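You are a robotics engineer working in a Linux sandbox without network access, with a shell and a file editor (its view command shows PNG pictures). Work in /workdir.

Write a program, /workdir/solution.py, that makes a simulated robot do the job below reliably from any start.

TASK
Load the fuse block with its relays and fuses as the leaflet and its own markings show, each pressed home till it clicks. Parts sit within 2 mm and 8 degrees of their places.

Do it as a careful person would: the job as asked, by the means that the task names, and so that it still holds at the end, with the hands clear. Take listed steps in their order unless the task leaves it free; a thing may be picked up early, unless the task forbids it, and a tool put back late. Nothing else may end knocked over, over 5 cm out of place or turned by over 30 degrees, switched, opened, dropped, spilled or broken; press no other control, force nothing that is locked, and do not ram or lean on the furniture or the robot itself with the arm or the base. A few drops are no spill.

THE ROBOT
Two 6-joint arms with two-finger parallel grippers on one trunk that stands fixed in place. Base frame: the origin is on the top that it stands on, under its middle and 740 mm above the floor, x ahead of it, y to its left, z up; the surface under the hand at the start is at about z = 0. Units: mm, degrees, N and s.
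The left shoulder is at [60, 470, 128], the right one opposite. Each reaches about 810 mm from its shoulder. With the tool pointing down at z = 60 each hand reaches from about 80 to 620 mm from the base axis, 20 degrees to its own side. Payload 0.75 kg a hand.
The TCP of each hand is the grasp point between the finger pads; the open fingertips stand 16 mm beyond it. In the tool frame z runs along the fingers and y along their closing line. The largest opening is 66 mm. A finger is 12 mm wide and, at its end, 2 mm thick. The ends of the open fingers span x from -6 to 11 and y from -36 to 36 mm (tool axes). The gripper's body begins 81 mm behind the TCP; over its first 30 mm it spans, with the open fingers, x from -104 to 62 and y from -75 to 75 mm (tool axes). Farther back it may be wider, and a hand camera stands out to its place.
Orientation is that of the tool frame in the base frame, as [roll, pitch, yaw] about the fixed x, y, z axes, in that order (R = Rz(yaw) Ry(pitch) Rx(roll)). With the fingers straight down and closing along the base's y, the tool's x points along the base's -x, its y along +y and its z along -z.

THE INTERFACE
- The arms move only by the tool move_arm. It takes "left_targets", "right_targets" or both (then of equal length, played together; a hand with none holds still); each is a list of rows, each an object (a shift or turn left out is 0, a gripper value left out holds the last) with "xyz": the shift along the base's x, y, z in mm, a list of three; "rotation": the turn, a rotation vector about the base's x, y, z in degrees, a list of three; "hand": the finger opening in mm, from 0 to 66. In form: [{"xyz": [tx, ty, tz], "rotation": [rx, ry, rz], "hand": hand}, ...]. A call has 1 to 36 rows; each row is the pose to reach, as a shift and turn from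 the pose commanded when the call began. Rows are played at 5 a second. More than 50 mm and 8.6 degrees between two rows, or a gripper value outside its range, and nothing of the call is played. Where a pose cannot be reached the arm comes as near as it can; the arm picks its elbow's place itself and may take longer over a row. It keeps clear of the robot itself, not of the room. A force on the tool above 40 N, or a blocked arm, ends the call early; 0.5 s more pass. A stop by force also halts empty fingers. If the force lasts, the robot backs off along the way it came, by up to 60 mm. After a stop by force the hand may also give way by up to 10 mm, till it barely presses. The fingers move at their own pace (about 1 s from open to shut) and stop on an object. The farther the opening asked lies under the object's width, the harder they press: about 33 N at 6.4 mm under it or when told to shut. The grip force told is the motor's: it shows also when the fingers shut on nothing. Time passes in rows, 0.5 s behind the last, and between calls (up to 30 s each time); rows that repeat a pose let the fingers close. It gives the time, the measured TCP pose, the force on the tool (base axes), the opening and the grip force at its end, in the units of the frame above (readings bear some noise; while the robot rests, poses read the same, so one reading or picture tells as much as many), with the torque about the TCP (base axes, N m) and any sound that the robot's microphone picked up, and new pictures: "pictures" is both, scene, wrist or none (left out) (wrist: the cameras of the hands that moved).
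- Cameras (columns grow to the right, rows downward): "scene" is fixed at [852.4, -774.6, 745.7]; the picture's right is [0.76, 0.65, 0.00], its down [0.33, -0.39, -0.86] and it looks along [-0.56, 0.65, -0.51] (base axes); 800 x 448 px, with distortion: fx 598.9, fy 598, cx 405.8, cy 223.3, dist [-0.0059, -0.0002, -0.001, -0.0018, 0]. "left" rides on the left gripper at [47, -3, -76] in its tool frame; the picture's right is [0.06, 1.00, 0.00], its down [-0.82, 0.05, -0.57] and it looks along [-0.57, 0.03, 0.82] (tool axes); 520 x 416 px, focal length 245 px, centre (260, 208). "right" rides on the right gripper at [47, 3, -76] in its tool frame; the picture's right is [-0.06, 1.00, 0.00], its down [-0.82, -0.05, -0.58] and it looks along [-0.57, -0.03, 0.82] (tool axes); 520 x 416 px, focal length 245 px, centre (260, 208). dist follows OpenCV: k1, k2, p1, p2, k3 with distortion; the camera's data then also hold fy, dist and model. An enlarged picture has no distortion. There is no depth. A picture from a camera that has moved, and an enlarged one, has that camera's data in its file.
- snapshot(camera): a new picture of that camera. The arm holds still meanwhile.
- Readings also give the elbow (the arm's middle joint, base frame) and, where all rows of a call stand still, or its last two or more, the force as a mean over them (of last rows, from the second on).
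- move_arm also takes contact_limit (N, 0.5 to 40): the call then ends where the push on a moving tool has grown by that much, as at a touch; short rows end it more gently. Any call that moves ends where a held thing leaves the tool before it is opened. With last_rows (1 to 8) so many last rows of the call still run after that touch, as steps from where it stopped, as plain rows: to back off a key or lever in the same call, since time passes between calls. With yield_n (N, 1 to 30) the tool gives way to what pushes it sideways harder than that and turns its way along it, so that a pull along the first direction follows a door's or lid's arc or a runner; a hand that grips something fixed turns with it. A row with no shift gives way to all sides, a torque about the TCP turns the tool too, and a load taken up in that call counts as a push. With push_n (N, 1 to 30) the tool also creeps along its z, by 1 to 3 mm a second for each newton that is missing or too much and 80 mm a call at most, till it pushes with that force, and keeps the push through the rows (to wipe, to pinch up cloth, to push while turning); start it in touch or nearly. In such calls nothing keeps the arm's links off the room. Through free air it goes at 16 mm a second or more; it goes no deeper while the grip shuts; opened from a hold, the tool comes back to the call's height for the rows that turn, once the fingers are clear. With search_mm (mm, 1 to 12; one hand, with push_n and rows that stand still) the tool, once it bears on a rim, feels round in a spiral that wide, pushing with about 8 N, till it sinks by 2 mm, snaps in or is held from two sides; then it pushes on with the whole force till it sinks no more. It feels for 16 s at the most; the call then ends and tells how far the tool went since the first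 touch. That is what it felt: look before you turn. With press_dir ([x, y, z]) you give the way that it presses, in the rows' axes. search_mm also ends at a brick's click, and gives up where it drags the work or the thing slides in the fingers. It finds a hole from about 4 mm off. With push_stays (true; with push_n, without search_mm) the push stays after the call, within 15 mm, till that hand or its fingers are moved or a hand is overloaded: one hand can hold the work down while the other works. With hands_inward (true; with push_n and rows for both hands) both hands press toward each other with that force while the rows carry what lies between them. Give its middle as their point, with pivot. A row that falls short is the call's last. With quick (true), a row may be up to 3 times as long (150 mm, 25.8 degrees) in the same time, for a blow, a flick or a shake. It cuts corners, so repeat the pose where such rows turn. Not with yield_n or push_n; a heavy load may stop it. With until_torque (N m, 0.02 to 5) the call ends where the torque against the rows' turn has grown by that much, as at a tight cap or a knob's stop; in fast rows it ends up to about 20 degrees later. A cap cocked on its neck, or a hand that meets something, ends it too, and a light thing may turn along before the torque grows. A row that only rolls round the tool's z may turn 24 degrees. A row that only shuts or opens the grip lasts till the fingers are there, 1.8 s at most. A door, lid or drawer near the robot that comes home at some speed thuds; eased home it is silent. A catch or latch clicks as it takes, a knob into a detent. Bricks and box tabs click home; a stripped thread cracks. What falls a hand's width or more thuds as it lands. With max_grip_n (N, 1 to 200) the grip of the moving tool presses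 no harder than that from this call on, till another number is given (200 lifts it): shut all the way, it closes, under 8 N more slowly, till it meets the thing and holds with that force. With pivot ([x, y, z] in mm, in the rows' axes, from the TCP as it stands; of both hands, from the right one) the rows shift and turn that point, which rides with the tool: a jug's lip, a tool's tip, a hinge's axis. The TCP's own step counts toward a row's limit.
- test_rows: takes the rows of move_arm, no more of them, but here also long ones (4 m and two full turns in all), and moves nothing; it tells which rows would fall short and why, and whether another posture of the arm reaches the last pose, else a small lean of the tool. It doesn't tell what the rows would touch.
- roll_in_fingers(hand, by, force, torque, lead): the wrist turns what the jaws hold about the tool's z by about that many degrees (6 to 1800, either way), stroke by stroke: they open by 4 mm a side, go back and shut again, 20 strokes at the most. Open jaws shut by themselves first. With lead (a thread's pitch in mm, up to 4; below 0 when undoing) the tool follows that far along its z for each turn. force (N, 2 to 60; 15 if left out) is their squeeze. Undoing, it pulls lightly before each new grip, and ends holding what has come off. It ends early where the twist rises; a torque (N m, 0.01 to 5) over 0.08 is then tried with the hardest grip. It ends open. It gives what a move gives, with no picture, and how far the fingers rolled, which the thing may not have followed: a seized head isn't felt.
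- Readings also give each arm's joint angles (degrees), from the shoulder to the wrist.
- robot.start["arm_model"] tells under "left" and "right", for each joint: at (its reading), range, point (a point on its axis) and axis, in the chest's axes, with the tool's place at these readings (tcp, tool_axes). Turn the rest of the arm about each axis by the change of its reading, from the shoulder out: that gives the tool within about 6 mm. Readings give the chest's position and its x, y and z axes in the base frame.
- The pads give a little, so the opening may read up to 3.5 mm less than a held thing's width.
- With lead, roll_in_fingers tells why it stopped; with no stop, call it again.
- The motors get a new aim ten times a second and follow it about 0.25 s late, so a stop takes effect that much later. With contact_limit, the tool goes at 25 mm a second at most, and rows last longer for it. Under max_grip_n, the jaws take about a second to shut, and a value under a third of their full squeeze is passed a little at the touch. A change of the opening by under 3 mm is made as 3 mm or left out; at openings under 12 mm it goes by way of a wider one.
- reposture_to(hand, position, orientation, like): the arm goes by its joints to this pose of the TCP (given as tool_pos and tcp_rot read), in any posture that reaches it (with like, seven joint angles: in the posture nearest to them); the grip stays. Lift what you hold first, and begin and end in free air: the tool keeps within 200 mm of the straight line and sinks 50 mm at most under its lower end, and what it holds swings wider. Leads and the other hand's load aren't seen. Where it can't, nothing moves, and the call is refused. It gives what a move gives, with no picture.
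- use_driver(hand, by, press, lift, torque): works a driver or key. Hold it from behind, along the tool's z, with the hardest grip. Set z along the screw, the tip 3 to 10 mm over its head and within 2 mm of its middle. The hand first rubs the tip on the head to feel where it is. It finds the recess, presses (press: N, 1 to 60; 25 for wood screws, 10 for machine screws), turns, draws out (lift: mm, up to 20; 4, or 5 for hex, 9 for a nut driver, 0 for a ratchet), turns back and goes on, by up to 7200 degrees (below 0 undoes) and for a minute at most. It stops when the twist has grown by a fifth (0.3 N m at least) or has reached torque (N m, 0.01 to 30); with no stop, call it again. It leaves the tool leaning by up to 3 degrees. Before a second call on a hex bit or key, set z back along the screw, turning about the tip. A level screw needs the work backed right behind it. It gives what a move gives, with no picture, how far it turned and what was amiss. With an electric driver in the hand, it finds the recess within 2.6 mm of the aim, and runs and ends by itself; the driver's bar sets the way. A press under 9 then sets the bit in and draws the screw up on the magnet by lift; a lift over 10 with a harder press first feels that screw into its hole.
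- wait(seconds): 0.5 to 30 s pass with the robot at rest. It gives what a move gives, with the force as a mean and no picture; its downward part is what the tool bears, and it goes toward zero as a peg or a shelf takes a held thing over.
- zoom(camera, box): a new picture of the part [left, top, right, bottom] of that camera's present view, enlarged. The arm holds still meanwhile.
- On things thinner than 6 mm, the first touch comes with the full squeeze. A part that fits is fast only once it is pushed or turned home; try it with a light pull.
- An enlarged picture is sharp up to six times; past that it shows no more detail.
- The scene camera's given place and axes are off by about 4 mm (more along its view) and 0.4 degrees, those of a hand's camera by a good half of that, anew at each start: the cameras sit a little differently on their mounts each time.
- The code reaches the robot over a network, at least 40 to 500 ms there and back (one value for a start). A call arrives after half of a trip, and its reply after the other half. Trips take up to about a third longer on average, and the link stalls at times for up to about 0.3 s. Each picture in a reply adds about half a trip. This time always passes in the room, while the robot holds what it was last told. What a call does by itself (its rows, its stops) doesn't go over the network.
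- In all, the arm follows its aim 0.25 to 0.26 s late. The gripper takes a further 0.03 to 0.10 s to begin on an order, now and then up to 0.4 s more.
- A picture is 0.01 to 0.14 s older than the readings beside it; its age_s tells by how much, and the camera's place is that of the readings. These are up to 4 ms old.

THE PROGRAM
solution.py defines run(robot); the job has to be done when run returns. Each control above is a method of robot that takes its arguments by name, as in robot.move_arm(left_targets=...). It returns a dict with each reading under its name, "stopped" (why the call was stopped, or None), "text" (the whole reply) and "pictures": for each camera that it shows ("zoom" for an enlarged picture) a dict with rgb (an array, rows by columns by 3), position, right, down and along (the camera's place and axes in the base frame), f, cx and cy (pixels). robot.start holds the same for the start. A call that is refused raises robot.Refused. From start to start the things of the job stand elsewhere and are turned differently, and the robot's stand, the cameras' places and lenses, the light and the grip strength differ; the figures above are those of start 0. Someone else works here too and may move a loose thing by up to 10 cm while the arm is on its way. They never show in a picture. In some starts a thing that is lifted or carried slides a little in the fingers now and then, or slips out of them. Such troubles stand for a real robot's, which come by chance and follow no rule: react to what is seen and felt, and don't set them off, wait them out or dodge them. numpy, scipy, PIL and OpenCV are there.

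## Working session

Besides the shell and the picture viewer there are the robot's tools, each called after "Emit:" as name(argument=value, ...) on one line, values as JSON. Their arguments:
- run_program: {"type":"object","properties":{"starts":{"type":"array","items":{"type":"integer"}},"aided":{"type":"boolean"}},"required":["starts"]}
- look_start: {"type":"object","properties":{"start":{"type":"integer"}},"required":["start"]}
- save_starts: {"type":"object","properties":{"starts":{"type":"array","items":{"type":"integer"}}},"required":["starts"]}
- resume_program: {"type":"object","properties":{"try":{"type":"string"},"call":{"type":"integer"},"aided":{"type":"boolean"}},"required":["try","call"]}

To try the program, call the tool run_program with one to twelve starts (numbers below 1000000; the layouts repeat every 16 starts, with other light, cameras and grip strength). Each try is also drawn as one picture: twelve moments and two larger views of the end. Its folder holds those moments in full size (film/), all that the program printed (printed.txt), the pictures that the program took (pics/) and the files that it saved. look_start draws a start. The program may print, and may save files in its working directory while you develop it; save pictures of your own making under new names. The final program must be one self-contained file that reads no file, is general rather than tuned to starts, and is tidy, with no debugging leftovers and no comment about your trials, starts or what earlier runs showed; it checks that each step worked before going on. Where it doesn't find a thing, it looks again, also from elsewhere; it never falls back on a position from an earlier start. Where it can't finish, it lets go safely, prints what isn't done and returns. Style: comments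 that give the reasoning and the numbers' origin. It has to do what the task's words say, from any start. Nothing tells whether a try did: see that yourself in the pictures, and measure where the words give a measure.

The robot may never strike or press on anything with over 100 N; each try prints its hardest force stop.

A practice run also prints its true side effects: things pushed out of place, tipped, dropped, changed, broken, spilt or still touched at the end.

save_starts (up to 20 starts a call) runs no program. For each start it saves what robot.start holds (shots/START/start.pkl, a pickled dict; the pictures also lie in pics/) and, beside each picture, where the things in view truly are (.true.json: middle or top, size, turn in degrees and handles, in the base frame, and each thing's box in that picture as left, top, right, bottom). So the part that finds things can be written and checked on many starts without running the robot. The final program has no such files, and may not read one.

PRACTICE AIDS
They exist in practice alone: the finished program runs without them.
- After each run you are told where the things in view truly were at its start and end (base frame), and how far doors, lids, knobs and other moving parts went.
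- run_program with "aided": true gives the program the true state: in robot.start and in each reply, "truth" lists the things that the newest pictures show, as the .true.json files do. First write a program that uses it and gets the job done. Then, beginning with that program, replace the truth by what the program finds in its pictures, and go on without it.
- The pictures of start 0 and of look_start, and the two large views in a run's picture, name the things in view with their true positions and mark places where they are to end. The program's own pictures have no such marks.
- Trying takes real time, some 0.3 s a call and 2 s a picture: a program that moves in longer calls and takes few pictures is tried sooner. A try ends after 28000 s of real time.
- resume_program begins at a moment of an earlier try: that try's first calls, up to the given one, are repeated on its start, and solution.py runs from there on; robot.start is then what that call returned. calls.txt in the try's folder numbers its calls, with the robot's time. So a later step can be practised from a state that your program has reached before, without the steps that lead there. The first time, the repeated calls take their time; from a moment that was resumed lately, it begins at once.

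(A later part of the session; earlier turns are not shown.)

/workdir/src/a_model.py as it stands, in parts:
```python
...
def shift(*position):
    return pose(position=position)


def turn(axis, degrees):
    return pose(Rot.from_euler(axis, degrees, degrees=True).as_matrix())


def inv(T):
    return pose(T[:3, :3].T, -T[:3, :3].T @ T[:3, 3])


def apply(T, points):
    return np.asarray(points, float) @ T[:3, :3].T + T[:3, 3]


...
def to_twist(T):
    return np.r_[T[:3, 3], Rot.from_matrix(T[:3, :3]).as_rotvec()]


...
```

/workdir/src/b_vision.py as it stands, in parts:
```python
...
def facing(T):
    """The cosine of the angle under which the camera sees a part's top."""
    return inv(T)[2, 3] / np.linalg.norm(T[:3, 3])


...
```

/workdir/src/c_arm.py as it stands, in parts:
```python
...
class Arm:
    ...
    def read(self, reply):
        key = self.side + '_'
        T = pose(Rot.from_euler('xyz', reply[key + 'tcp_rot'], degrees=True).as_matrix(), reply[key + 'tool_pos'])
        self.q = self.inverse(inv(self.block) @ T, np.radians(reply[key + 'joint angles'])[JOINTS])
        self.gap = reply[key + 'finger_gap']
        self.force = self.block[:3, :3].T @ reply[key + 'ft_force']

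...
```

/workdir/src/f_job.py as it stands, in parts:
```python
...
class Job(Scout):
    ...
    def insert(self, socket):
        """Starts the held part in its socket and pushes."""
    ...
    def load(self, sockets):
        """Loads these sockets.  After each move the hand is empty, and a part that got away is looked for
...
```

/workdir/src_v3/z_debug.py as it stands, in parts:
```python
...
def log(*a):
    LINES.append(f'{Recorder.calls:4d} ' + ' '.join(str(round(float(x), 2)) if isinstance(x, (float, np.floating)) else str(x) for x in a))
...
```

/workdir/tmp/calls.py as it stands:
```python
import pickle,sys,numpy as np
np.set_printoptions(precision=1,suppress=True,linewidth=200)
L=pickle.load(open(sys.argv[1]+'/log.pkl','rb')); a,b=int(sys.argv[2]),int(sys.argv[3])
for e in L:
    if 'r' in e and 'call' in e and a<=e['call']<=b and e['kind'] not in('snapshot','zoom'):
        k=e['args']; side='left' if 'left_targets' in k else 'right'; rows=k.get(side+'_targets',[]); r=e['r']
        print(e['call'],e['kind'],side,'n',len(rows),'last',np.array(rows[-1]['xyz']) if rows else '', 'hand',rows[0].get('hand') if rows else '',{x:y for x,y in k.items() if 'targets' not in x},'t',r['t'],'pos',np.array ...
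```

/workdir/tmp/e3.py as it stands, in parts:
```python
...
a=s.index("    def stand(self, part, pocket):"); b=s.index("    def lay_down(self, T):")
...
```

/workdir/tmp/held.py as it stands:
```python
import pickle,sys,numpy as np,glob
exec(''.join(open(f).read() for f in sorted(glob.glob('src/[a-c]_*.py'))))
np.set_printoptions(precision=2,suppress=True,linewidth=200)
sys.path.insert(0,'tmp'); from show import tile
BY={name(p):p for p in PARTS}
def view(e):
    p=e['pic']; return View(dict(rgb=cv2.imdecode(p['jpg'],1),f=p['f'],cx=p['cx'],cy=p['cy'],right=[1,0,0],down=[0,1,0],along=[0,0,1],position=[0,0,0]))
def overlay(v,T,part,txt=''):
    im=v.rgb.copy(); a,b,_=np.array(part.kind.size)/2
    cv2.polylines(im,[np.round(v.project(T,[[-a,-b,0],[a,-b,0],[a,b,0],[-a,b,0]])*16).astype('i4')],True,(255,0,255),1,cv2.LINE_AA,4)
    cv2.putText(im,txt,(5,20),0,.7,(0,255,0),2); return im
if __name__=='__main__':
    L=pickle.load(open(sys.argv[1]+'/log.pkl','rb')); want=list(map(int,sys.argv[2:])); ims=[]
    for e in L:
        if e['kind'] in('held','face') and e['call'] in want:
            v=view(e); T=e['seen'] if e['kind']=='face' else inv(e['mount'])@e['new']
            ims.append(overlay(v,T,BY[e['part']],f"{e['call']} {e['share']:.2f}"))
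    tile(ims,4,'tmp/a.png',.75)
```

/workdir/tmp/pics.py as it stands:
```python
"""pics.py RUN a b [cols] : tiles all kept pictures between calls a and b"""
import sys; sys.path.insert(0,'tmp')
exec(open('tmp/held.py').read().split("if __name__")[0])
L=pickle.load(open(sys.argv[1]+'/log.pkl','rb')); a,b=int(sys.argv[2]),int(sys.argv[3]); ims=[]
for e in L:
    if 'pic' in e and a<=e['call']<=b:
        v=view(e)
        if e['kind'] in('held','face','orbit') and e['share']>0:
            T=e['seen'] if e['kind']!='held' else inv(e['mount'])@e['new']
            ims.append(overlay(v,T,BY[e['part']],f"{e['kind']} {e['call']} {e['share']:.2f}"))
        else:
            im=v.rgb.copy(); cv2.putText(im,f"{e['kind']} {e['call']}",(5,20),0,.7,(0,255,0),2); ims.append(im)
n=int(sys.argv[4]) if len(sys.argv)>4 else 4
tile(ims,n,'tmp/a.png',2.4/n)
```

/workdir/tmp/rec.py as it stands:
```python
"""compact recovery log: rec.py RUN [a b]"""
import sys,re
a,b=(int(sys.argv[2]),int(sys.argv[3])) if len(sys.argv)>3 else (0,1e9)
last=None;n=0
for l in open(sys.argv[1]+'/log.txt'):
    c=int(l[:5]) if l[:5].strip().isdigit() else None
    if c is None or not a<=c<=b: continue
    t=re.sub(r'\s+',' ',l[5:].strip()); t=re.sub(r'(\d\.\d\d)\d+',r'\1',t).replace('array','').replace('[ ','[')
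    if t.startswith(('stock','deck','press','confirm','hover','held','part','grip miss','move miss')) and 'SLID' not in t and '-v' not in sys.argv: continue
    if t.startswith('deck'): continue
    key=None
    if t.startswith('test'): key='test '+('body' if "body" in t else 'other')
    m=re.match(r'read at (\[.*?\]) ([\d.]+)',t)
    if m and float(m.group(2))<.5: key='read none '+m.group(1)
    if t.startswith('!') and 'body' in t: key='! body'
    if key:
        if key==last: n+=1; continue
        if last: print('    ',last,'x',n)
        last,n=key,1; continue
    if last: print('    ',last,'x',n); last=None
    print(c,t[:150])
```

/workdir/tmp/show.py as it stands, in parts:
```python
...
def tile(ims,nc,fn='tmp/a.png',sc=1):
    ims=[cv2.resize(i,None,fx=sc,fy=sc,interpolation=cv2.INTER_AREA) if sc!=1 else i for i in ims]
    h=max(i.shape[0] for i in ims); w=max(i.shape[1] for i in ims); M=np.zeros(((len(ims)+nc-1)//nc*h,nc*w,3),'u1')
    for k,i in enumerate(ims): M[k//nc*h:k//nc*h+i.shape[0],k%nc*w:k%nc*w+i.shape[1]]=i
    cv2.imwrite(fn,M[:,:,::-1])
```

Emit:
run_program(starts=[37,38,39,45,42,46,32,33,36,40])

```text
start 37: the program ran to its end; ended at 1054 s after 713 calls; force stops 0; side effects: none; picture: runs/024_start37/film.png
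truly, at the start (base frame, mm): black cube relay middle [379.0, 118.0, 22.0], turned -97.0 degrees; grey cube relay middle [428.0, 112.0, 22.0], turned -97.0 degrees; blue cube relay middle [372.0, 64.0, 22.0], turned -97.0 degrees; brown cube relay middle [422.0, 58.0, 22.0], turned -97.0 degrees; white micro relay middle [323.0, 70.0, 22.0], turned -97.0 degrees; green micro relay middle [279.0, 129.0, 22.0], turned -97.0 degrees; black micro relay middle [329.0, 124.0, 22.0], turned -97.0 degrees; red maxi fuse middle [336.0, -380.0, 20.0], turned -97.0 degrees; orange maxi fuse middle [375.0, -385.0, 20.0], turned -97.0 degrees; yellow maxi fuse middle [329.0, -434.0, 20.0], turned -97.0 degrees; blue maxi fuse middle [369.0, -439.0, 20.0], turned -97.0 degrees; pink cartridge fuse middle [256.0, -371.0, 24.0], turned -97.0 degrees; green cartridge fuse middle [296.0, -376.0, 24.0], turned -97.0 degrees; blue cartridge fuse middle [216.0, -367.0, 24.0], turned -97.0 degrees; red cartridge fuse middle [290.0, -429.0, 24.0], turned -97.0 degrees; yellow cartridge fuse middle [210.0, -420.0, 24.0], turned -97.0 degrees
truly, at the end (base frame, mm): black cube relay middle [386.0, -68.0, 55.0], turned -97.0 degrees; grey cube relay middle [379.0, -130.0, 55.0], turned -97.0 degrees; blue cube relay middle [371.0, -192.0, 55.0], turned -97.0 degrees; brown cube relay middle [364.0, -254.0, 55.0], turned -97.0 degrees; white micro relay middle [336.0, -59.0, 55.0], turned -97.0 degrees; green micro relay middle [331.0, -108.0, 55.0], turned -97.0 degrees; black micro relay middle [325.0, -155.0, 55.0], turned -97.0 degrees; red maxi fuse middle [319.0, -204.0, 53.0], turned -97.0 degrees; orange maxi fuse middle [313.0, -252.0, 53.0], turned -97.0 degrees; yellow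 maxi fuse middle [266.0, -247.0, 53.0], turned -97.0 degrees; blue maxi fuse middle [271.0, -199.0, 53.0], turned -97.0 degrees; pink cartridge fuse middle [289.0, -46.0, 48.0], turned -97.0 degrees; green cartridge fuse middle [286.0, -70.0, 48.0], turned -97.0 degrees; blue cartridge fuse middle [283.0, -94.0, 48.0], turned -97.0 degrees; red cartridge fuse middle [281.0, -117.0, 48.0], turned -97.0 degrees; yellow cartridge fuse middle [278.0, -141.0, 48.0], turned -97.0 degrees
grey cube relay PUMP: its top no longer shows between the fingers
black micro relay WIPE: something is in the way of the fingers

start 38: the program ran to its end; ended at 1085 s after 803 calls; force stops 0; side effects: none; picture: runs/024_start38/film.png
truly, at the start (base frame, mm): black cube relay middle [381.0, 128.0, 22.0], turned -95.0 degrees; grey cube relay middle [431.0, 124.0, 22.0], turned -95.0 degrees; blue cube relay middle [377.0, 74.0, 22.0], turned -95.0 degrees; brown cube relay middle [426.0, 70.0, 22.0], turned -95.0 degrees; white micro relay middle [327.0, 78.0, 22.0], turned -95.0 degrees; green micro relay middle [282.0, 136.0, 22.0], turned -95.0 degrees; black micro relay middle [331.0, 132.0, 22.0], turned -95.0 degrees; red maxi fuse middle [354.0, -372.0, 20.0], turned -95.0 degrees; orange maxi fuse middle [394.0, -375.0, 20.0], turned -95.0 degrees; yellow maxi fuse middle [349.0, -425.0, 20.0], turned -95.0 degrees; blue maxi fuse middle [389.0, -429.0, 20.0], turned -95.0 degrees; pink cartridge fuse middle [274.0, -365.0, 24.0], turned -95.0 degrees; green cartridge fuse middle [314.0, -368.0, 24.0], turned -95.0 degrees; blue cartridge fuse middle [234.0, -361.0, 24.0], turned -95.0 degrees; red cartridge fuse middle [309.0, -422.0,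 24.0], turned -95.0 degrees; yellow cartridge fuse middle [230.0, -415.0, 24.0], turned -95.0 degrees
truly, at the end (base frame, mm): black cube relay middle [394.0, -58.0, 55.0], turned -95.0 degrees; grey cube relay middle [389.0, -119.0, 55.0], turned -95.0 degrees; blue cube relay middle [384.0, -182.0, 55.0], turned -95.0 degrees; brown cube relay middle [378.0, -244.0, 55.0], turned -95.0 degrees; white micro relay middle [344.0, -50.0, 55.0], turned -95.0 degrees; green micro relay middle [340.0, -98.0, 56.0], turned -95.0 degrees; black micro relay middle [336.0, -147.0, 56.0], turned -95.0 degrees; red maxi fuse middle [331.0, -196.0, 53.0], turned -95.0 degrees; orange maxi fuse middle [327.0, -244.0, 54.0], turned -95.0 degrees; yellow maxi fuse middle [280.0, -240.0, 53.0], turned -95.0 degrees; blue maxi fuse middle [284.0, -192.0, 53.0], turned -95.0 degrees; pink cartridge fuse middle [287.0, -158.0, 48.0], turned -95.0 degrees; green cartridge fuse middle [295.0, -62.0, 48.0], turned -94.0 degrees; blue cartridge fuse middle [293.0, -86.0, 48.0], turned -95.0 degrees; red cartridge fuse middle [291.0, -110.0, 48.0], turned -95.0 degrees; yellow cartridge fuse middle [289.0, -134.0, 48.0], turned -95.0 degrees
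blue cube relay MAIN: something is in the way of the fingers
blue cube relay MAIN: it would not click home

start 39: the program ran to its end; ended at 786 s after 607 calls; force stops 0; side effects: none; picture: runs/024_start39/film.png
truly, at the start (base frame, mm): black cube relay middle [365.0, 158.0, 22.0], turned -92.0 degrees; grey cube relay middle [415.0, 156.0, 22.0], turned -92.0 degrees; blue cube relay middle [363.0, 104.0, 22.0], turned -92.0 degrees; brown cube relay middle [413.0, 102.0, 22.0], turned -92.0 degrees; white micro relay middle [313.0, 105.0, 22.0], turned -92.0 degrees; green micro relay middle [265.0, 160.0, 22.0], turned -92.0 degrees; black micro relay middle [315.0, 159.0, 22.0], turned -92.0 degrees; red maxi fuse middle [366.0, -343.0, 20.0], turned -92.0 degrees; orange maxi fuse middle [406.0, -344.0, 20.0], turned -92.0 degrees; yellow maxi fuse middle [364.0, -397.0, 20.0], turned -92.0 degrees; blue maxi fuse middle [404.0, -398.0, 20.0], turned -92.0 degrees; pink cartridge fuse middle [286.0, -340.0, 24.0], turned -92.0 degrees; green cartridge fuse middle [326.0, -341.0, 24.0], turned -92.0 degrees; blue cartridge fuse middle [246.0, -339.0, 24.0], turned -92.0 degrees; red cartridge fuse middle [324.0, -395.0, 24.0], turned -92.0 degrees; yellow cartridge fuse middle [244.0, -393.0, 24.0], turned -92.0 degrees
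truly, at the end (base frame, mm): black cube relay middle [389.0, -27.0, 55.0], turned -92.0 degrees; grey cube relay middle [387.0, -89.0, 55.0], turned -92.0 degrees; blue cube relay middle [385.0, -152.0, 55.0], turned -92.0 degrees; brown cube relay middle [383.0, -213.0, 55.0], turned -92.0 degrees; white micro relay middle [338.0, -23.0, 55.0], turned -92.0 degrees; green micro relay middle [336.0, -71.0, 55.0], turned -91.0 degrees; black micro relay middle [335.0, -119.0, 55.0], turned -91.0 degrees; red maxi fuse middle [334.0, -168.0, 53.0], turned -92.0 degrees; orange maxi fuse middle [332.0, -216.0, 53.0], turned -92.0 degrees; yellow maxi fuse middle [284.0, -216.0, 53.0], turned -92.0 degrees; blue maxi fuse middle [286.0, -167.0, 53.0], turned -92.0 degrees; pink cartridge fuse middle [290.0, -13.0, 48.0], turned -91.0 degrees; green cartridge fuse middle [289.0, -37.0, 48.0], turned -91.0 degrees; blue cartridge fuse middle [289.0, -61.0, 48.0], turned -91.0 degrees; red cartridge fuse middle [288.0, -85.0, 48.0], turned -91.0 degrees; yellow cartridge fuse middle [287.0, -109.0, 48.0], turned -92.0 degrees

start 45: the program ran to its end; ended at 752 s after 604 calls; force stops 0; side effects: none; picture: runs/024_start45/film.png
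truly, at the start (base frame, mm): black cube relay middle [340.0, 159.0, 22.0], turned -88.0 degrees; grey cube relay middle [390.0, 161.0, 22.0], turned -88.0 degrees; blue cube relay middle [342.0, 105.0, 22.0], turned -88.0 degrees; brown cube relay middle [392.0, 107.0, 22.0], turned -88.0 degrees; white micro relay middle [292.0, 103.0, 22.0], turned -88.0 degrees; green micro relay middle [240.0, 156.0, 22.0], turned -88.0 degrees; black micro relay middle [290.0, 157.0, 22.0], turned -88.0 degrees; red maxi fuse middle [373.0, -340.0, 20.0], turned -88.0 degrees; orange maxi fuse middle [413.0, -339.0, 20.0], turned -88.0 degrees; yellow maxi fuse middle [375.0, -394.0, 20.0], turned -88.0 degrees; blue maxi fuse middle [415.0, -393.0, 20.0], turned -88.0 degrees; pink cartridge fuse middle [293.0, -343.0, 24.0], turned -88.0 degrees; green cartridge fuse middle [333.0, -341.0, 24.0], turned -88.0 degrees; blue cartridge fuse middle [253.0, -344.0, 24.0], turned -88.0 degrees; red cartridge fuse middle [335.0, -395.0, 24.0], turned -88.0 degrees; yellow cartridge fuse middle [255.0, -398.0, 24.0], turned -88.0 degrees
truly, at the end (base frame, mm): black cube relay middle [376.0, -24.0, 56.0], turned -88.0 degrees; grey cube relay middle [378.0, -86.0, 55.0], turned -88.0 degrees; blue cube relay middle [380.0, -148.0, 55.0], turned -88.0 degrees; brown cube relay middle [382.0, -209.0, 55.0], turned -88.0 degrees; white micro relay middle [324.0, -22.0, 55.0], turned -88.0 degrees; green micro relay middle [326.0, -70.0, 56.0], turned -88.0 degrees; black micro relay middle [328.0, -118.0, 55.0], turned -88.0 degrees; red maxi fuse middle [329.0, -169.0, 53.0], turned -88.0 degrees; orange maxi fuse middle [331.0, -216.0, 53.0], turned -88.0 degrees; yellow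 maxi fuse middle [283.0, -218.0, 53.0], turned -88.0 degrees; blue maxi fuse middle [281.0, -170.0, 53.0], turned -88.0 degrees; pink cartridge fuse middle [280.0, -136.0, 48.0], turned -88.0 degrees; green cartridge fuse middle [277.0, -41.0, 48.0], turned -88.0 degrees; blue cartridge fuse middle [278.0, -65.0, 48.0], turned -88.0 degrees; red cartridge fuse middle [278.0, -89.0, 48.0], turned -88.0 degrees; yellow cartridge fuse middle [279.0, -112.0, 48.0], turned -88.0 degrees

start 42: the program ran to its end; ended at 734 s after 594 calls; force stops 0; side effects: none; picture: runs/024_start42/film.png
truly, at the start (base frame, mm): black cube relay middle [174.0, 207.0, 22.0], turned -84.0 degrees; grey cube relay middle [224.0, 213.0, 22.0], turned -84.0 degrees; blue cube relay middle [180.0, 154.0, 22.0], turned -84.0 degrees; brown cube relay middle [230.0, 159.0, 22.0], turned -84.0 degrees; white micro relay middle [130.0, 148.0, 22.0], turned -84.0 degrees; green micro relay middle [75.0, 197.0, 22.0], turned -84.0 degrees; black micro relay middle [125.0, 202.0, 22.0], turned -84.0 degrees; red maxi fuse middle [242.0, -288.0, 20.0], turned -84.0 degrees; orange maxi fuse middle [281.0, -284.0, 20.0], turned -84.0 degrees; yellow maxi fuse middle [247.0, -342.0, 20.0], turned -84.0 degrees; blue maxi fuse middle [287.0, -338.0, 20.0], turned -84.0 degrees; pink cartridge fuse middle [162.0, -297.0, 24.0], turned -84.0 degrees; green cartridge fuse middle [202.0, -293.0, 24.0], turned -84.0 degrees; blue cartridge fuse middle [122.0, -301.0, 24.0], turned -84.0 degrees; red cartridge fuse middle [207.0, -346.0, 24.0], turned -84.0 degrees; yellow cartridge fuse middle [128.0, -355.0, 24.0], turned -84.0 degrees
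truly, at the end (base frame, mm): black cube relay middle [222.0, 28.0, 55.0], turned -84.0 degrees; grey cube relay middle [229.0, -34.0, 55.0], turned -84.0 degrees; blue cube relay middle [235.0, -96.0, 56.0], turned -84.0 degrees; brown cube relay middle [242.0, -157.0, 55.0], turned -84.0 degrees; white micro relay middle [171.0, 25.0, 55.0], turned -84.0 degrees; green micro relay middle [176.0, -23.0, 55.0], turned -84.0 degrees; black micro relay middle [181.0, -70.0, 55.0], turned -84.0 degrees; red maxi fuse middle [187.0, -120.0, 53.0], turned -84.0 degrees; orange maxi fuse middle [192.0, -168.0, 53.0], turned -84.0 degrees; yellow maxi fuse middle [144.0, -173.0, 53.0], turned -84.0 degrees; blue maxi fuse middle [139.0, -125.0, 53.0], turned -84.0 degrees; pink cartridge fuse middle [135.0, -91.0, 48.0], turned -84.0 degrees; green cartridge fuse middle [125.0, 3.0, 48.0], turned -84.0 degrees; blue cartridge fuse middle [128.0, -20.0, 48.0], turned -84.0 degrees; red cartridge fuse middle [130.0, -44.0, 48.0], turned -84.0 degrees; yellow cartridge fuse middle [133.0, -67.0, 48.0], turned -84.0 degrees

start 46: the program ran to its end; ended at 799 s after 617 calls; force stops 0; side effects: none; picture: runs/024_start46/film.png
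truly, at the start (base frame, mm): black cube relay middle [225.0, 202.0, 22.0], turned -96.0 degrees; grey cube relay middle [274.0, 197.0, 22.0], turned -96.0 degrees; blue cube relay middle [219.0, 148.0, 22.0], turned -96.0 degrees; brown cube relay middle [269.0, 143.0, 22.0], turned -96.0 degrees; white micro relay middle [169.0, 154.0, 22.0], turned -96.0 degrees; green micro relay middle [125.0, 212.0, 22.0], turned -96.0 degrees; black micro relay middle [175.0, 207.0, 22.0], turned -96.0 degrees; red maxi fuse middle [188.0, -297.0, 20.0], turned -96.0 degrees; orange maxi fuse middle [228.0, -301.0, 20.0], turned -96.0 degrees; yellow maxi fuse middle [183.0, -350.0, 20.0], turned -96.0 degrees; blue maxi fuse middle [222.0, -355.0, 20.0], turned -96.0 degrees; pink cartridge fuse middle [109.0, -288.0, 24.0], turned -96.0 degrees; green cartridge fuse middle [148.0, -293.0, 24.0], turned -96.0 degrees; blue cartridge fuse middle [69.0, -284.0, 24.0], turned -96.0 degrees; red cartridge fuse middle [143.0, -346.0, 24.0], turned -96.0 degrees; yellow cartridge fuse middle [63.0, -338.0, 24.0], turned -96.0 degrees
truly, at the end (base frame, mm): black cube relay middle [235.0, 16.0, 55.0], turned -95.0 degrees; grey cube relay middle [228.0, -45.0, 55.0], turned -96.0 degrees; blue cube relay middle [222.0, -107.0, 56.0], turned -95.0 degrees; brown cube relay middle [215.0, -169.0, 55.0], turned -96.0 degrees; white micro relay middle [184.0, 25.0, 55.0], turned -96.0 degrees; green micro relay middle [179.0, -23.0, 55.0], turned -96.0 degrees; black micro relay middle [174.0, -71.0, 55.0], turned -96.0 degrees; red maxi fuse middle [169.0, -121.0, 53.0], turned -96.0 degrees; orange maxi fuse middle [164.0, -169.0, 53.0], turned -96.0 degrees; yellow maxi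 fuse middle [116.0, -164.0, 53.0], turned -96.0 degrees; blue maxi fuse middle [121.0, -116.0, 53.0], turned -96.0 degrees; pink cartridge fuse middle [137.0, 37.0, 48.0], turned -96.0 degrees; green cartridge fuse middle [135.0, 13.0, 48.0], turned -96.0 degrees; blue cartridge fuse middle [132.0, -10.0, 48.0], turned -96.0 degrees; red cartridge fuse middle [130.0, -34.0, 48.0], turned -96.0 degrees; yellow cartridge fuse middle [127.0, -58.0, 48.0], turned -96.0 degrees

start 32: the program ran to its end; ended at 815 s after 618 calls; force stops 0; side effects: none; picture: runs/024_start32/film.png
truly, at the start (base frame, mm): black cube relay middle [127.0, -294.0, 22.0], turned 89.0 degrees; grey cube relay middle [77.0, -292.0, 22.0], turned 89.0 degrees; blue cube relay middle [128.0, -240.0, 22.0], turned 89.0 degrees; brown cube relay middle [78.0, -238.0, 22.0], turned 89.0 degrees; white micro relay middle [178.0, -241.0, 22.0], turned 89.0 degrees; green micro relay middle [227.0, -296.0, 22.0], turned 89.0 degrees; black micro relay middle [177.0, -295.0, 22.0], turned 89.0 degrees; red maxi fuse middle [124.0, 207.0, 20.0], turned 89.0 degrees; orange maxi fuse middle [84.0, 208.0, 20.0], turned 89.0 degrees; yellow maxi fuse middle [125.0, 261.0, 20.0], turned 89.0 degrees; blue maxi fuse middle [85.0, 262.0, 20.0], turned 89.0 degrees; pink cartridge fuse middle [204.0, 205.0, 24.0], turned 89.0 degrees; green cartridge fuse middle [164.0, 206.0, 24.0], turned 89.0 degrees; blue cartridge fuse middle [244.0, 204.0, 24.0], turned 89.0 degrees; red cartridge fuse middle [165.0, 260.0, 24.0], turned 89.0 degrees; yellow cartridge fuse middle [245.0, 258.0, 24.0], turned 89.0 degrees
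truly, at the end (base frame, mm): black cube relay middle [102.0, -109.0, 55.0], turned 89.0 degrees; grey cube relay middle [104.0, -47.0, 55.0], turned 89.0 degrees; blue cube relay middle [105.0, 15.0, 55.0], turned 89.0 degrees; brown cube relay middle [107.0, 77.0, 55.0], turned 89.0 degrees; white micro relay middle [153.0, -114.0, 55.0], turned 88.0 degrees; green micro relay middle [154.0, -66.0, 55.0], turned 89.0 degrees; black micro relay middle [156.0, -17.0, 55.0], turned 88.0 degrees; red maxi fuse middle [157.0, 33.0, 53.0], turned 89.0 degrees; orange maxi fuse middle [158.0, 81.0, 53.0], turned 89.0 degrees; yellow maxi fuse middle [206.0, 79.0, 53.0], turned 89.0 degrees; blue maxi fuse middle [205.0, 31.0, 53.0], turned 89.0 degrees; pink cartridge fuse middle [204.0, -2.0, 48.0], turned 88.0 degrees; green cartridge fuse middle [202.0, -98.0, 48.0], turned 89.0 degrees; blue cartridge fuse middle [202.0, -74.0, 48.0], turned 89.0 degrees; red cartridge fuse middle [203.0, -50.0, 48.0], turned 89.0 degrees; yellow cartridge fuse middle [203.0, -26.0, 48.0], turned 88.0 degrees

start 33: the program ran to its end; ended at 1011 s after 623 calls; force stops 0; side effects: none; picture: runs/024_start33/film.png
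truly, at the start (base frame, mm): black cube relay middle [117.0, -260.0, 22.0], turned 87.0 degrees; grey cube relay middle [67.0, -257.0, 22.0], turned 87.0 degrees; blue cube relay middle [120.0, -206.0, 22.0], turned 87.0 degrees; brown cube relay middle [70.0, -203.0, 22.0], turned 87.0 degrees; white micro relay middle [170.0, -208.0, 22.0], turned 87.0 degrees; green micro relay middle [217.0, -265.0, 22.0], turned 87.0 degrees; black micro relay middle [167.0, -262.0, 22.0], turned 87.0 degrees; red maxi fuse middle [130.0, 241.0, 20.0], turned 87.0 degrees; orange maxi fuse middle [90.0, 243.0, 20.0], turned 87.0 degrees; yellow maxi fuse middle [133.0, 294.0, 20.0], turned 87.0 degrees; blue maxi fuse middle [93.0, 297.0, 20.0], turned 87.0 degrees; pink cartridge fuse middle [210.0, 236.0, 24.0], turned 87.0 degrees; green cartridge fuse middle [170.0, 238.0, 24.0], turned 87.0 degrees; blue cartridge fuse middle [250.0, 234.0, 24.0], turned 87.0 degrees; red cartridge fuse middle [173.0, 292.0, 24.0], turned 87.0 degrees; yellow cartridge fuse middle [253.0, 288.0, 24.0], turned 87.0 degrees
truly, at the end (base frame, mm): black cube relay middle [98.0, -75.0, 55.0], turned 87.0 degrees; grey cube relay middle [102.0, -13.0, 55.0], turned 87.0 degrees; blue cube relay middle [105.0, 49.0, 56.0], turned 87.0 degrees; white micro relay middle [149.0, -81.0, 55.0], turned 87.0 degrees; green micro relay middle [152.0, -33.0, 55.0], turned 87.0 degrees; black micro relay middle [154.0, 15.0, 55.0], turned 87.0 degrees; red maxi fuse middle [157.0, 66.0, 53.0], turned 87.0 degrees; orange maxi fuse middle [160.0, 114.0, 53.0], turned 87.0 degrees; yellow maxi fuse middle [208.0, 111.0, 54.0], turned 87.0 degrees; blue maxi fuse middle [205.0, 63.0, 53.0],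 turned 87.0 degrees; pink cartridge fuse middle [197.0, -91.0, 48.0], turned 87.0 degrees; green cartridge fuse middle [198.0, -67.0, 48.0], turned 87.0 degrees; blue cartridge fuse middle [199.0, -42.0, 48.0], turned 87.0 degrees; red cartridge fuse middle [201.0, -19.0, 48.0], turned 87.0 degrees; yellow cartridge fuse middle [202.0, 5.0, 48.0], turned 86.0 degrees; pink cartridge fuse middle [203.0, 29.0, 48.0], turned 87.0 degrees

start 36: the program ran to its end; ended at 913 s after 606 calls; force stops 0; side effects: none; picture: runs/024_start36/film.png
truly, at the start (base frame, mm): black cube relay middle [205.0, 229.0, 22.0], turned -83.0 degrees; grey cube relay middle [255.0, 234.0, 22.0], turned -83.0 degrees; blue cube relay middle [211.0, 175.0, 22.0], turned -83.0 degrees; brown cube relay middle [261.0, 181.0, 22.0], turned -83.0 degrees; white micro relay middle [162.0, 169.0, 22.0], turned -83.0 degrees; green micro relay middle [106.0, 217.0, 22.0], turned -83.0 degrees; black micro relay middle [155.0, 223.0, 22.0], turned -83.0 degrees; red maxi fuse middle [277.0, -267.0, 20.0], turned -83.0 degrees; orange maxi fuse middle [317.0, -262.0, 20.0], turned -83.0 degrees; yellow maxi fuse middle [283.0, -320.0, 20.0], turned -83.0 degrees; blue maxi fuse middle [323.0, -316.0, 20.0], turned -83.0 degrees; pink cartridge fuse middle [197.0, -276.0, 24.0], turned -83.0 degrees; green cartridge fuse middle [237.0, -271.0, 24.0], turned -83.0 degrees; blue cartridge fuse middle [158.0, -280.0, 24.0], turned -83.0 degrees; red cartridge fuse middle [243.0, -325.0, 24.0], turned -83.0 degrees; yellow cartridge fuse middle [164.0, -334.0, 24.0], turned -83.0 degrees
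truly, at the end (base frame, mm): black cube relay middle [255.0, 49.0, 55.0], turned -83.0 degrees; grey cube relay middle [262.0, -13.0, 55.0], turned -83.0 degrees; blue cube relay middle [269.0, -74.0, 55.0], turned -83.0 degrees; brown cube relay middle [276.0, -136.0, 55.0], turned -83.0 degrees; white micro relay middle [204.0, 46.0, 55.0], turned -83.0 degrees; green micro relay middle [209.0, -1.0, 55.0], turned -83.0 degrees; black micro relay middle [215.0, -49.0, 55.0], turned -83.0 degrees; red maxi fuse middle [220.0, -99.0, 53.0], turned -83.0 degrees; orange maxi fuse middle [226.0, -146.0, 53.0], turned -83.0 degrees; yellow maxi fuse middle [178.0, -152.0, 53.0], turned -83.0 degrees; blue maxi fuse middle [173.0, -104.0, 53.0], turned -83.0 degrees; pink cartridge fuse middle [155.0, 49.0, 48.0], turned -83.0 degrees; green cartridge fuse middle [158.0, 25.0, 48.0], turned -84.0 degrees; blue cartridge fuse middle [161.0, 1.0, 48.0], turned -83.0 degrees; red cartridge fuse middle [163.0, -23.0, 48.0], turned -83.0 degrees; yellow cartridge fuse middle [166.0, -47.0, 48.0], turned -83.0 degrees

start 40: the program ran to its end; ended at 1529 s after 1203 calls; force stops 0; side effects: none; picture: runs/024_start40/film.png
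truly, at the start (base frame, mm): black cube relay middle [175.0, 245.0, 22.0], turned -84.0 degrees; grey cube relay middle [225.0, 250.0, 22.0], turned -84.0 degrees; blue cube relay middle [180.0, 191.0, 22.0], turned -84.0 degrees; brown cube relay middle [230.0, 196.0, 22.0], turned -84.0 degrees; white micro relay middle [130.0, 186.0, 22.0], turned -84.0 degrees; green micro relay middle [75.0, 235.0, 22.0], turned -84.0 degrees; black micro relay middle [125.0, 240.0, 22.0], turned -84.0 degrees; red maxi fuse middle [239.0, -251.0, 20.0], turned -84.0 degrees; orange maxi fuse middle [278.0, -247.0, 20.0], turned -84.0 degrees; yellow maxi fuse middle [244.0, -305.0, 20.0], turned -84.0 degrees; blue maxi fuse middle [284.0, -301.0, 20.0], turned -84.0 degrees; pink cartridge fuse middle [159.0, -259.0, 24.0], turned -84.0 degrees; green cartridge fuse middle [199.0, -255.0, 24.0], turned -84.0 degrees; blue cartridge fuse middle [119.0, -263.0, 24.0], turned -84.0 degrees; red cartridge fuse middle [204.0, -309.0, 24.0], turned -84.0 degrees; yellow cartridge fuse middle [124.0, -317.0, 24.0], turned -84.0 degrees
truly, at the end (base frame, mm): black cube relay middle [222.0, 65.0, 55.0], turned -84.0 degrees; grey cube relay middle [228.0, 3.0, 55.0], turned -84.0 degrees; brown cube relay middle [-72.0, 127.0, 14.0], turned -130.0 degrees; white micro relay middle [171.0, 63.0, 56.0], turned -84.0 degrees; green micro relay middle [176.0, 15.0, 55.0], turned -84.0 degrees; black micro relay middle [180.0, -33.0, 55.0], turned -84.0 degrees; red maxi fuse middle [185.0, -82.0, 53.0], turned -84.0 degrees; blue maxi fuse middle [137.0, -87.0, 53.0], turned -84.0 degrees; pink cartridge fuse middle [122.0, 65.0, 48.0], turned -84.0 degrees; green cartridge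 fuse middle [124.0, 42.0, 48.0], turned -85.0 degrees; blue cartridge fuse middle [127.0, 18.0, 48.0], turned -85.0 degrees; red cartridge fuse middle [129.0, -6.0, 48.0], turned -84.0 degrees; yellow cartridge fuse middle [131.0, -30.0, 48.0], turned -84.0 degrees; pink cartridge fuse middle [134.0, -54.0, 48.0], turned -84.0 degrees; leaflet middle [468.0, -93.0, 133.0], turned -70.0 degrees
brown cube relay START: its top no longer shows between the fingers
brown cube relay START: it is not where it was seen
brown cube relay START: the left hand is caught
brown cube relay START: the left hand is caught
Not done: the brown cube relay START is not home in its socket.
```

```bash
cd /workdir && cp -r src src_v4; python tmp/rec.py runs/024_start40 40 75 -v | cut -c1-130;  python tmp/rec.py runs/024_start40 76 1300 | cut -c1-130 | grep -v "result\|sank\|heard: snap\|no click\|lean 0.0 goal\|went since" | head -60; python tmp/pics.py runs/024_start40 40 70 4
```

```text
40 stock green micro relay FOG 0.97 [-277.67 -75.63 40.2 ]
40 stock black micro relay WIPE 0.97 [-277.67 -25.63 40.2 ]
40 stock blue cube relay MAIN 0.96 [-223.33 24.17 40.2 ]
40 stock black cube relay FAN 0.95 [-277.33 24.17 40.2 ]
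40 stock white micro relay HORN 0.95 [-223.67 -25.63 40.2 ]
40 stock brown cube relay START 0.94 [-223.33 74.5 40.2 ]
40 stock grey cube relay PUMP 0.93 [-277.33 74.5 40.2 ]
42 == brown cube relay START left lean 20.0 goal [93. 50. 73.3 0. 0. 0. ]
45 part 0.96 [-221.98 72.72 40.57] [-0.5 -0.19 -0.57]
45 grip miss [-3.06 2.35 34.64]
47 part 0.95 [-221.66 72.98 40.64] [-0.51 -0.26 -0.55]
47 grip miss [0.33 -0.01 23.26]
49 part 0.95 [-221.58 73.1 40.34] [-0.37 -0.15 -0.57]
49 grip miss [-0.51 0.97 -0.8 ]
55 held 0.34 [2.78 4.79 -18.18] [0.23 -10.85 -0.24] SLID
55 TROUBLE its top no longer shows between the fingers
59 move miss [1. -0.75 -10.11] [-0.16 -0.13 -1.62 0.21 0.96 -0.31] [1 1 0 0 1 1]
     ! body x 2
64 move miss [151.11 84.63 92.92] [32.26 -15.57 53.07 -31.56 -17.35 79.14] [1 1 1 0 0 1]
     ! body x 1
66 move miss [151.28 84.31 178.18] [32.25 -4.67 57.8 -36.88 -26.45 93.25] [1 1 1 0 1 1]
     ! body x 1
67 anchor refused it found no way there; nothing moved
69 SEARCH brown cube relay START [-28.63 -151.1 233.37]
     ! body x 1
71 move miss [103. 2.2 62.85] [-5.52 -16.01 32.57 20.17 -11.25 -26.3 ] [0 0 1 1 0 0]
     ! body x 2
86 spots [(0.15, ([-128.63, 141.76, 50. ]))]
     read none [-128.63 141.76 50. ] x 2
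93 colours [0.57 0.42]
     ! body x 2
137 anchor refused it found no way there; nothing moved
     ! body x 1
139 anchor refused it found no way there; nothing moved
     ! body x 1
148 spots [(0.24, ([-180., 0., 10.])), (0.17, ([-210. , 1.43, 30. ])), (0.17, ([51.43, -125.71, 10. ])), (0.16, ([41.43, -124.29, 
     read none [-180. 0. 10.] x 6
170 colours [0.34 0.38 0.53 0.57 0.52 0.54]
     read none [-210. 1.43 30. ] x 4
184 read at [-210. 1.43 30. ] 0.51 [-232.92 22.42 33.17] [-2.17 0.35 178.78]
     read none [-210. 1.43 30. ] x 1
186 colours [0.08 0.15 0.37 0.31 0.13 0.1 ]
     read none [51.43 -125.71 10. ] x 2
     ! body x 1
     read none [51.43 -125.71 10. ] x 1
204 read at [51.43 -125.71 10. ] 0.94 [58.98 -138.25 14.9 ] [67.08 72.1 72.37]
209 == blue cube relay MAIN left lean 6.0 goal [31. 50. 73.3 0. 0. 0. ]
     test body x 10
326 == brown cube relay START right lean 10.0 goal [120. -178. 14. 1.57 0. 0. ]
348 == brown cube relay START right lean 44.0 goal [-277.33 24.17 40.2 -0. -0. -1.57]
     ! body x 1
361 anchor refused it found no way there; nothing moved
365 pocket 0.0 [0. 0.]
367 held 0.95 [2.17 0.96 -1.57] [-2.26 0.54 0.05] SLID
383 ! ['right hand out of reach, approached as far as the arm can: row 1 (row 1: joint 2 at its end (1 is at the shoulder); short 
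384 stood [-12.23 0.13 1.73]
385 ! ['right hand out of reach, approached as far as the arm can: row 1 (row 1: joint 2 at its end (1 is at the shoulder); short 
386 stood [-16.7 -3.97 -4.32]
394 == brown cube relay START left lean 20.0 goal [93. 50. 73.3 0. 0. 0. ]
400 TROUBLE it is not where it was seen
402 SEARCH brown cube relay START [-293.15 21.58 76.88]
416 spots [(0.21, ([-337.44, 28.73, 10. ])), (0.17, ([-337.44, 34.44, 10. ])), (0.14, ([-347.44, 30.15, 10. ])), (0.11, ([-177.44,
     read none [-337.44 28.73 10. ] x 4
430 colours [0.46 0.67 0.64 0.47]
     read none [-177.44 -26.99 10. ] x 6
451 colours [0.53 0.67 0.62 0.61 0.6 0.61]
455 == brown cube relay START left lean 20.0 goal None
473 SEARCH brown cube relay START [-181.33 -236.15 49.22]
     ! body x 2
484 spots [(0.17, ([-182.76, -224.72, 10. ])), (0.16, ([-184.18, -223.3 , 10. ])), (0.15, ([-181.33, 20.99, 10. ])), (0.14, ([-184
     ! body x 2
     read none [-182.76 -224.72 10. ] x 1
     ! body x 2
     read none [-182.76 -224.72 10. ] x 5
504 colours [0.9 0.89 0.58 0.75 0.84 0.78]
     ! body x 3
     read none [-181.33 20.99 10. ] x 1
     ! body x 3
     read none [-181.33 20.99 10. ] x 1
     ! body x 3
     read none [-181.33 20.99 10. ] x 1
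     ! body x 1
     read none [-181.33 20.99 10. ] x 1
     ! body x 1
     read none [-181.33 20.99 10. ] x 1
     ! body x 1
```

View /workdir/tmp/a.png

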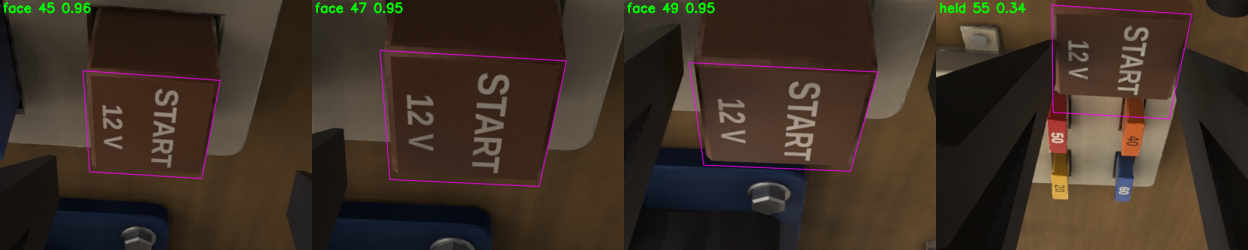

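```bash
cd /workdir && cat > tmp/badheld.py <<'EOF'
import sys; sys.path.insert(0,'tmp')
exec(open('tmp/held.py').read().split("if __name__")[0])
out=[];ims=[];n=0
for f in sorted(glob.glob('runs/02[14-9]*/log.pkl')+glob.glob('runs/0[3-9]*/log.pkl')):
    k=0
    for e in pickle.load(open(f,'rb')):
        if e['kind']=='held':
            n+=1; d=to_twist(inv(e['hold'])@e['new'])
            if (e['share']<.85 or abs(d[:3]).max()>6 or abs(d[4])>.15) and k<3:
                k+=1; e['run']=f.split('/')[1]; out.append(e)
                print(len(out)-1,e['run'],e['call'],e['part'],round(e['share'],2),d[:3],np.degrees(d[4]).round(),'facing',round(facing(inv(e['mount'])@e['hold']),2))
                ims.append(overlay(view(e),inv(e['mount'])@e['hold'],BY[e['part']],f"{len(out)-1} {e['share']:.2f}"))
print(n); pickle.dump(out,open('tmp/badheld.pkl','wb')); tile(ims,4,'tmp/a.png',.62)
EOF
python tmp/badheld.py
```

```text
0 021_start22 65 grey cube relay PUMP 0.19 [ 0.26 -0.25  1.93] -6.0 facing 0.24
1 021_start22 174 brown cube relay START 0.95 [5.89 2.92 1.74] 38.0 facing 0.6
2 021_start22 295 black micro relay WIPE 0.95 [13.53  1.68 -0.39] 74.0 facing 0.56
3 024_start37 95 grey cube relay PUMP 0 [87.47 -0.97 31.88] -86.0 facing 0.34
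4 024_start40 55 brown cube relay START 0.34 [  2.78   4.79 -18.18] -11.0 facing 0.6
876
```

View /workdir/tmp/a.png

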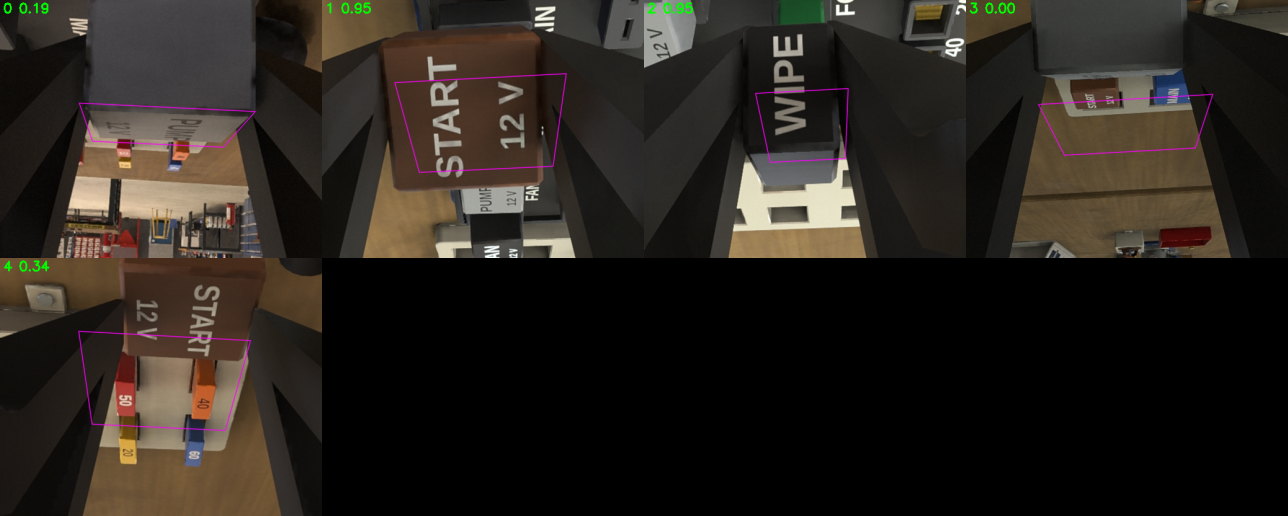

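```bash
cd /workdir && python tmp/calls.py runs/024_start40 48 55 | cut -c1-200; python tmp/calls.py runs/024_start37 86 95 | cut -c1-200;  python tmp/rec.py runs/024_start37 78 240 | cut -c1-130 | grep -v "result\|sank\|heard: snap\|no click\|lean 0.0 goal"; cat > tmp/slid.py <<'EOF'
import sys; sys.path.insert(0,'tmp')
exec(open('tmp/held.py').read().split("if __name__")[0])
for r in sys.argv[1:]:
    out=[];last=None
    for e in pickle.load(open(r+'/log.pkl','rb')):
        if e['kind']=='held':
            d=to_twist(inv(e['hold'])@e['new'])
            if abs(d[2])>3.5 or abs(d[0])>2.5 or abs(d[4])>.1: out.append(f"{e['call']}{'*' if last=='face' else ''} {e['part'].split()[-1]} {d[0]:.0f},{d[2]:.0f},{np.degrees(d[4]):.0f}°")
        if e['kind'] in('held','face'): last=e['kind']
    print(r,' | '.join(out))
EOF
python tmp/slid.py runs/024* runs/022* runs/021*
```

```text
48 move_arm left n 6 last [  1.5   0.8 -23.4] hand None {'contact_limit': 20} t 73.4 pos [235.  200.1  37.9] F [ 0.6 -0.6  1.6] gap 48.0  []
50 move_arm left n 3 last [0. 0. 0.] hand 0.0 {} t 75.1 pos [231.6 199.4  37.4] F [-4.  -0.3  5.5] gap 26.8  []
51 move_arm left n 5 last [ 2.8 -5.6 31.5] hand None {} t 76.7 pos [231.8 198.7  55.9] F [ 0.2  0.3 -2.7] gap 26.8  []
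52 move_arm left n 5 last [-0.8  2.5 68.1] hand None {} t 78.3 pos [232.6 200.7 125.4] F [-0.6  0.1 -2.8] gap 26.7  []
53 move_arm left n 15 last [  13.3 -313.6   -6.5] hand None {} t 81.8 pos [ 250.6 -113.2  123.4] F [-2.1  7.9 -2.8] gap 26.7  []
87 move_arm right n 6 last [  2.6  -5.8 -59. ] hand None {'contact_limit': 20} t 139.6 pos [424.9 110.4  30.8] F [ 0.  -3.  11.9] gap 47.5  []
89 move_arm right n 3 last [0. 0. 0.] hand 0.0 {} t 141.7 pos [424.5 110.6  30.7] F [-2.  -2.2  9.3] gap 26.9  []
90 move_arm right n 5 last [ 4.4  3.1 61.3] hand None {} t 143.4 pos [425.1 109.6  46.8] F [-1.9 -1.6 -2.7] gap 26.9  []
91 move_arm right n 5 last [-3.2 -6.7 36. ] hand None {} t 145.2 pos [424.7 105.1 115.5] F [-5.7 -6.6 -1.7] gap 26.9  []
92 move_arm right n 3 last [-2.7 -6.1 46.4] hand None {} t 146.5 pos [423.8 101.6 131.5] F [-1.1 -1.  -3.7] gap 26.9  []
93 move_arm right n 12 last [ -47.8 -236.8  -38.1] hand None {} t 149.7 pos [ 377.5 -135.4  119.1] F [ 2.2  3.6 -0.6] gap 26.9  []
78 == grey cube relay PUMP right lean 36.0 goal [-31. 50. 73.3 0. 0. 0. ]
95 held 0 [87.47 -0.97 31.88] [79.48 -86. -58.98] SLID
95 TROUBLE its top no longer shows between the fingers
107 SEARCH grey cube relay PUMP [-2.29 -165.35 65.05]
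118 spots [(0.41, ([-5.14, -151.06, 10. ])), (0.40, ([-5.14, -156.78, 10. ])), (0.39, ([-13.71, -151.06, 10. ])), (0.20, ([29.14, 
123 read at [-5.14 -151.06 10. ] 0.93 [-9.1 -151.95 36.46] [0.09 0.19 -89.26]
     test other x 1
167 == blue cube relay MAIN right lean 18.0 goal [31. 50. 73.3 0. 0. 0. ]
181 held 0.92 [-0.56 1.83 2.98] [-0.46 0.57 -0.36] SLID
188 ! ['the right tool went since the first touch: [-0.8, -0.9, -3.9]'] [-1.83 3.4 2.4 ] 26.9
202 == brown cube relay START right lean 22.0 goal [93. 50. 73.3 0. 0. 0. ]
227 ! ['the right tool went since the first touch: [-0.1, -0.6, -3.1]'] [-0.49 -7.52 6.8 ] 26.9
runs/024_start32 
runs/024_start33 
runs/024_start36 
runs/024_start37 95* PUMP 87,32,-86°
runs/024_start38 
runs/024_start39 
runs/024_start40 55* START 3,-18,-11° | 848* 50 3,2,7°
runs/024_start42 
runs/024_start45 138* MAIN -1,4,-1°
runs/024_start46 
runs/022_start0 579* 60 -1,-9,-9°
runs/022_start2 467* 40 -3,-2,1°
runs/021_start21 266 WIPE -1,1,-6°
runs/021_start22 65 PUMP 0,2,-6° | 174* START 6,2,38° | 295* WIPE 14,-0,74°
runs/021_start23 
```

```bash
cd /workdir && cat > tmp/clut.py <<'EOF'
exec(open('tmp/off.py').read().split("if __name__")[0])
for s in range(16):
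    th={}
    for f in glob.glob(f'shots/{s}/pics/*.true.json'):
        for t in json.load(open(f))['things']: th[t['name']]=t
    fan=th['black cube relay']; B=shift(*fan['centre'][:2],0)@turn('z',fan['yaw'])@shift(277,-20,0)
    print(s,B[:2,3].round(),fan['yaw'],[(n,apply(inv(B),t.get('centre',t.get('top')))[:2].round().tolist(),t.get('size'),round(t['yaw']-fan['yaw']) if 'leaf' in n else '') for n,t in th.items() if 'relay' not in n and 'fuse' not in n])
EOF
python tmp/clut.py | cut -c1-260
```

```text
0 [152. -17.] 89.0 []
1 [151.  16.] 87.0 []
2 [187. -50.] -89.0 []
3 [157. -26.] 85.0 []
4 [219. -48.] -83.0 []
5 [ 325. -154.] -97.0 []
6 [ 337. -146.] -95.0 []
7 [ 335. -118.] -92.0 []
8 [184. -33.] -84.0 []
9 [151.   0.] 90.0 []
10 [183. -71.] -84.0 []
11 [209. -31.] -84.0 []
12 [186. -50.] -88.0 []
13 [ 330. -119.] -88.0 []
14 [176. -71.] -96.0 []
15 [144.  24.] 93.0 []
```

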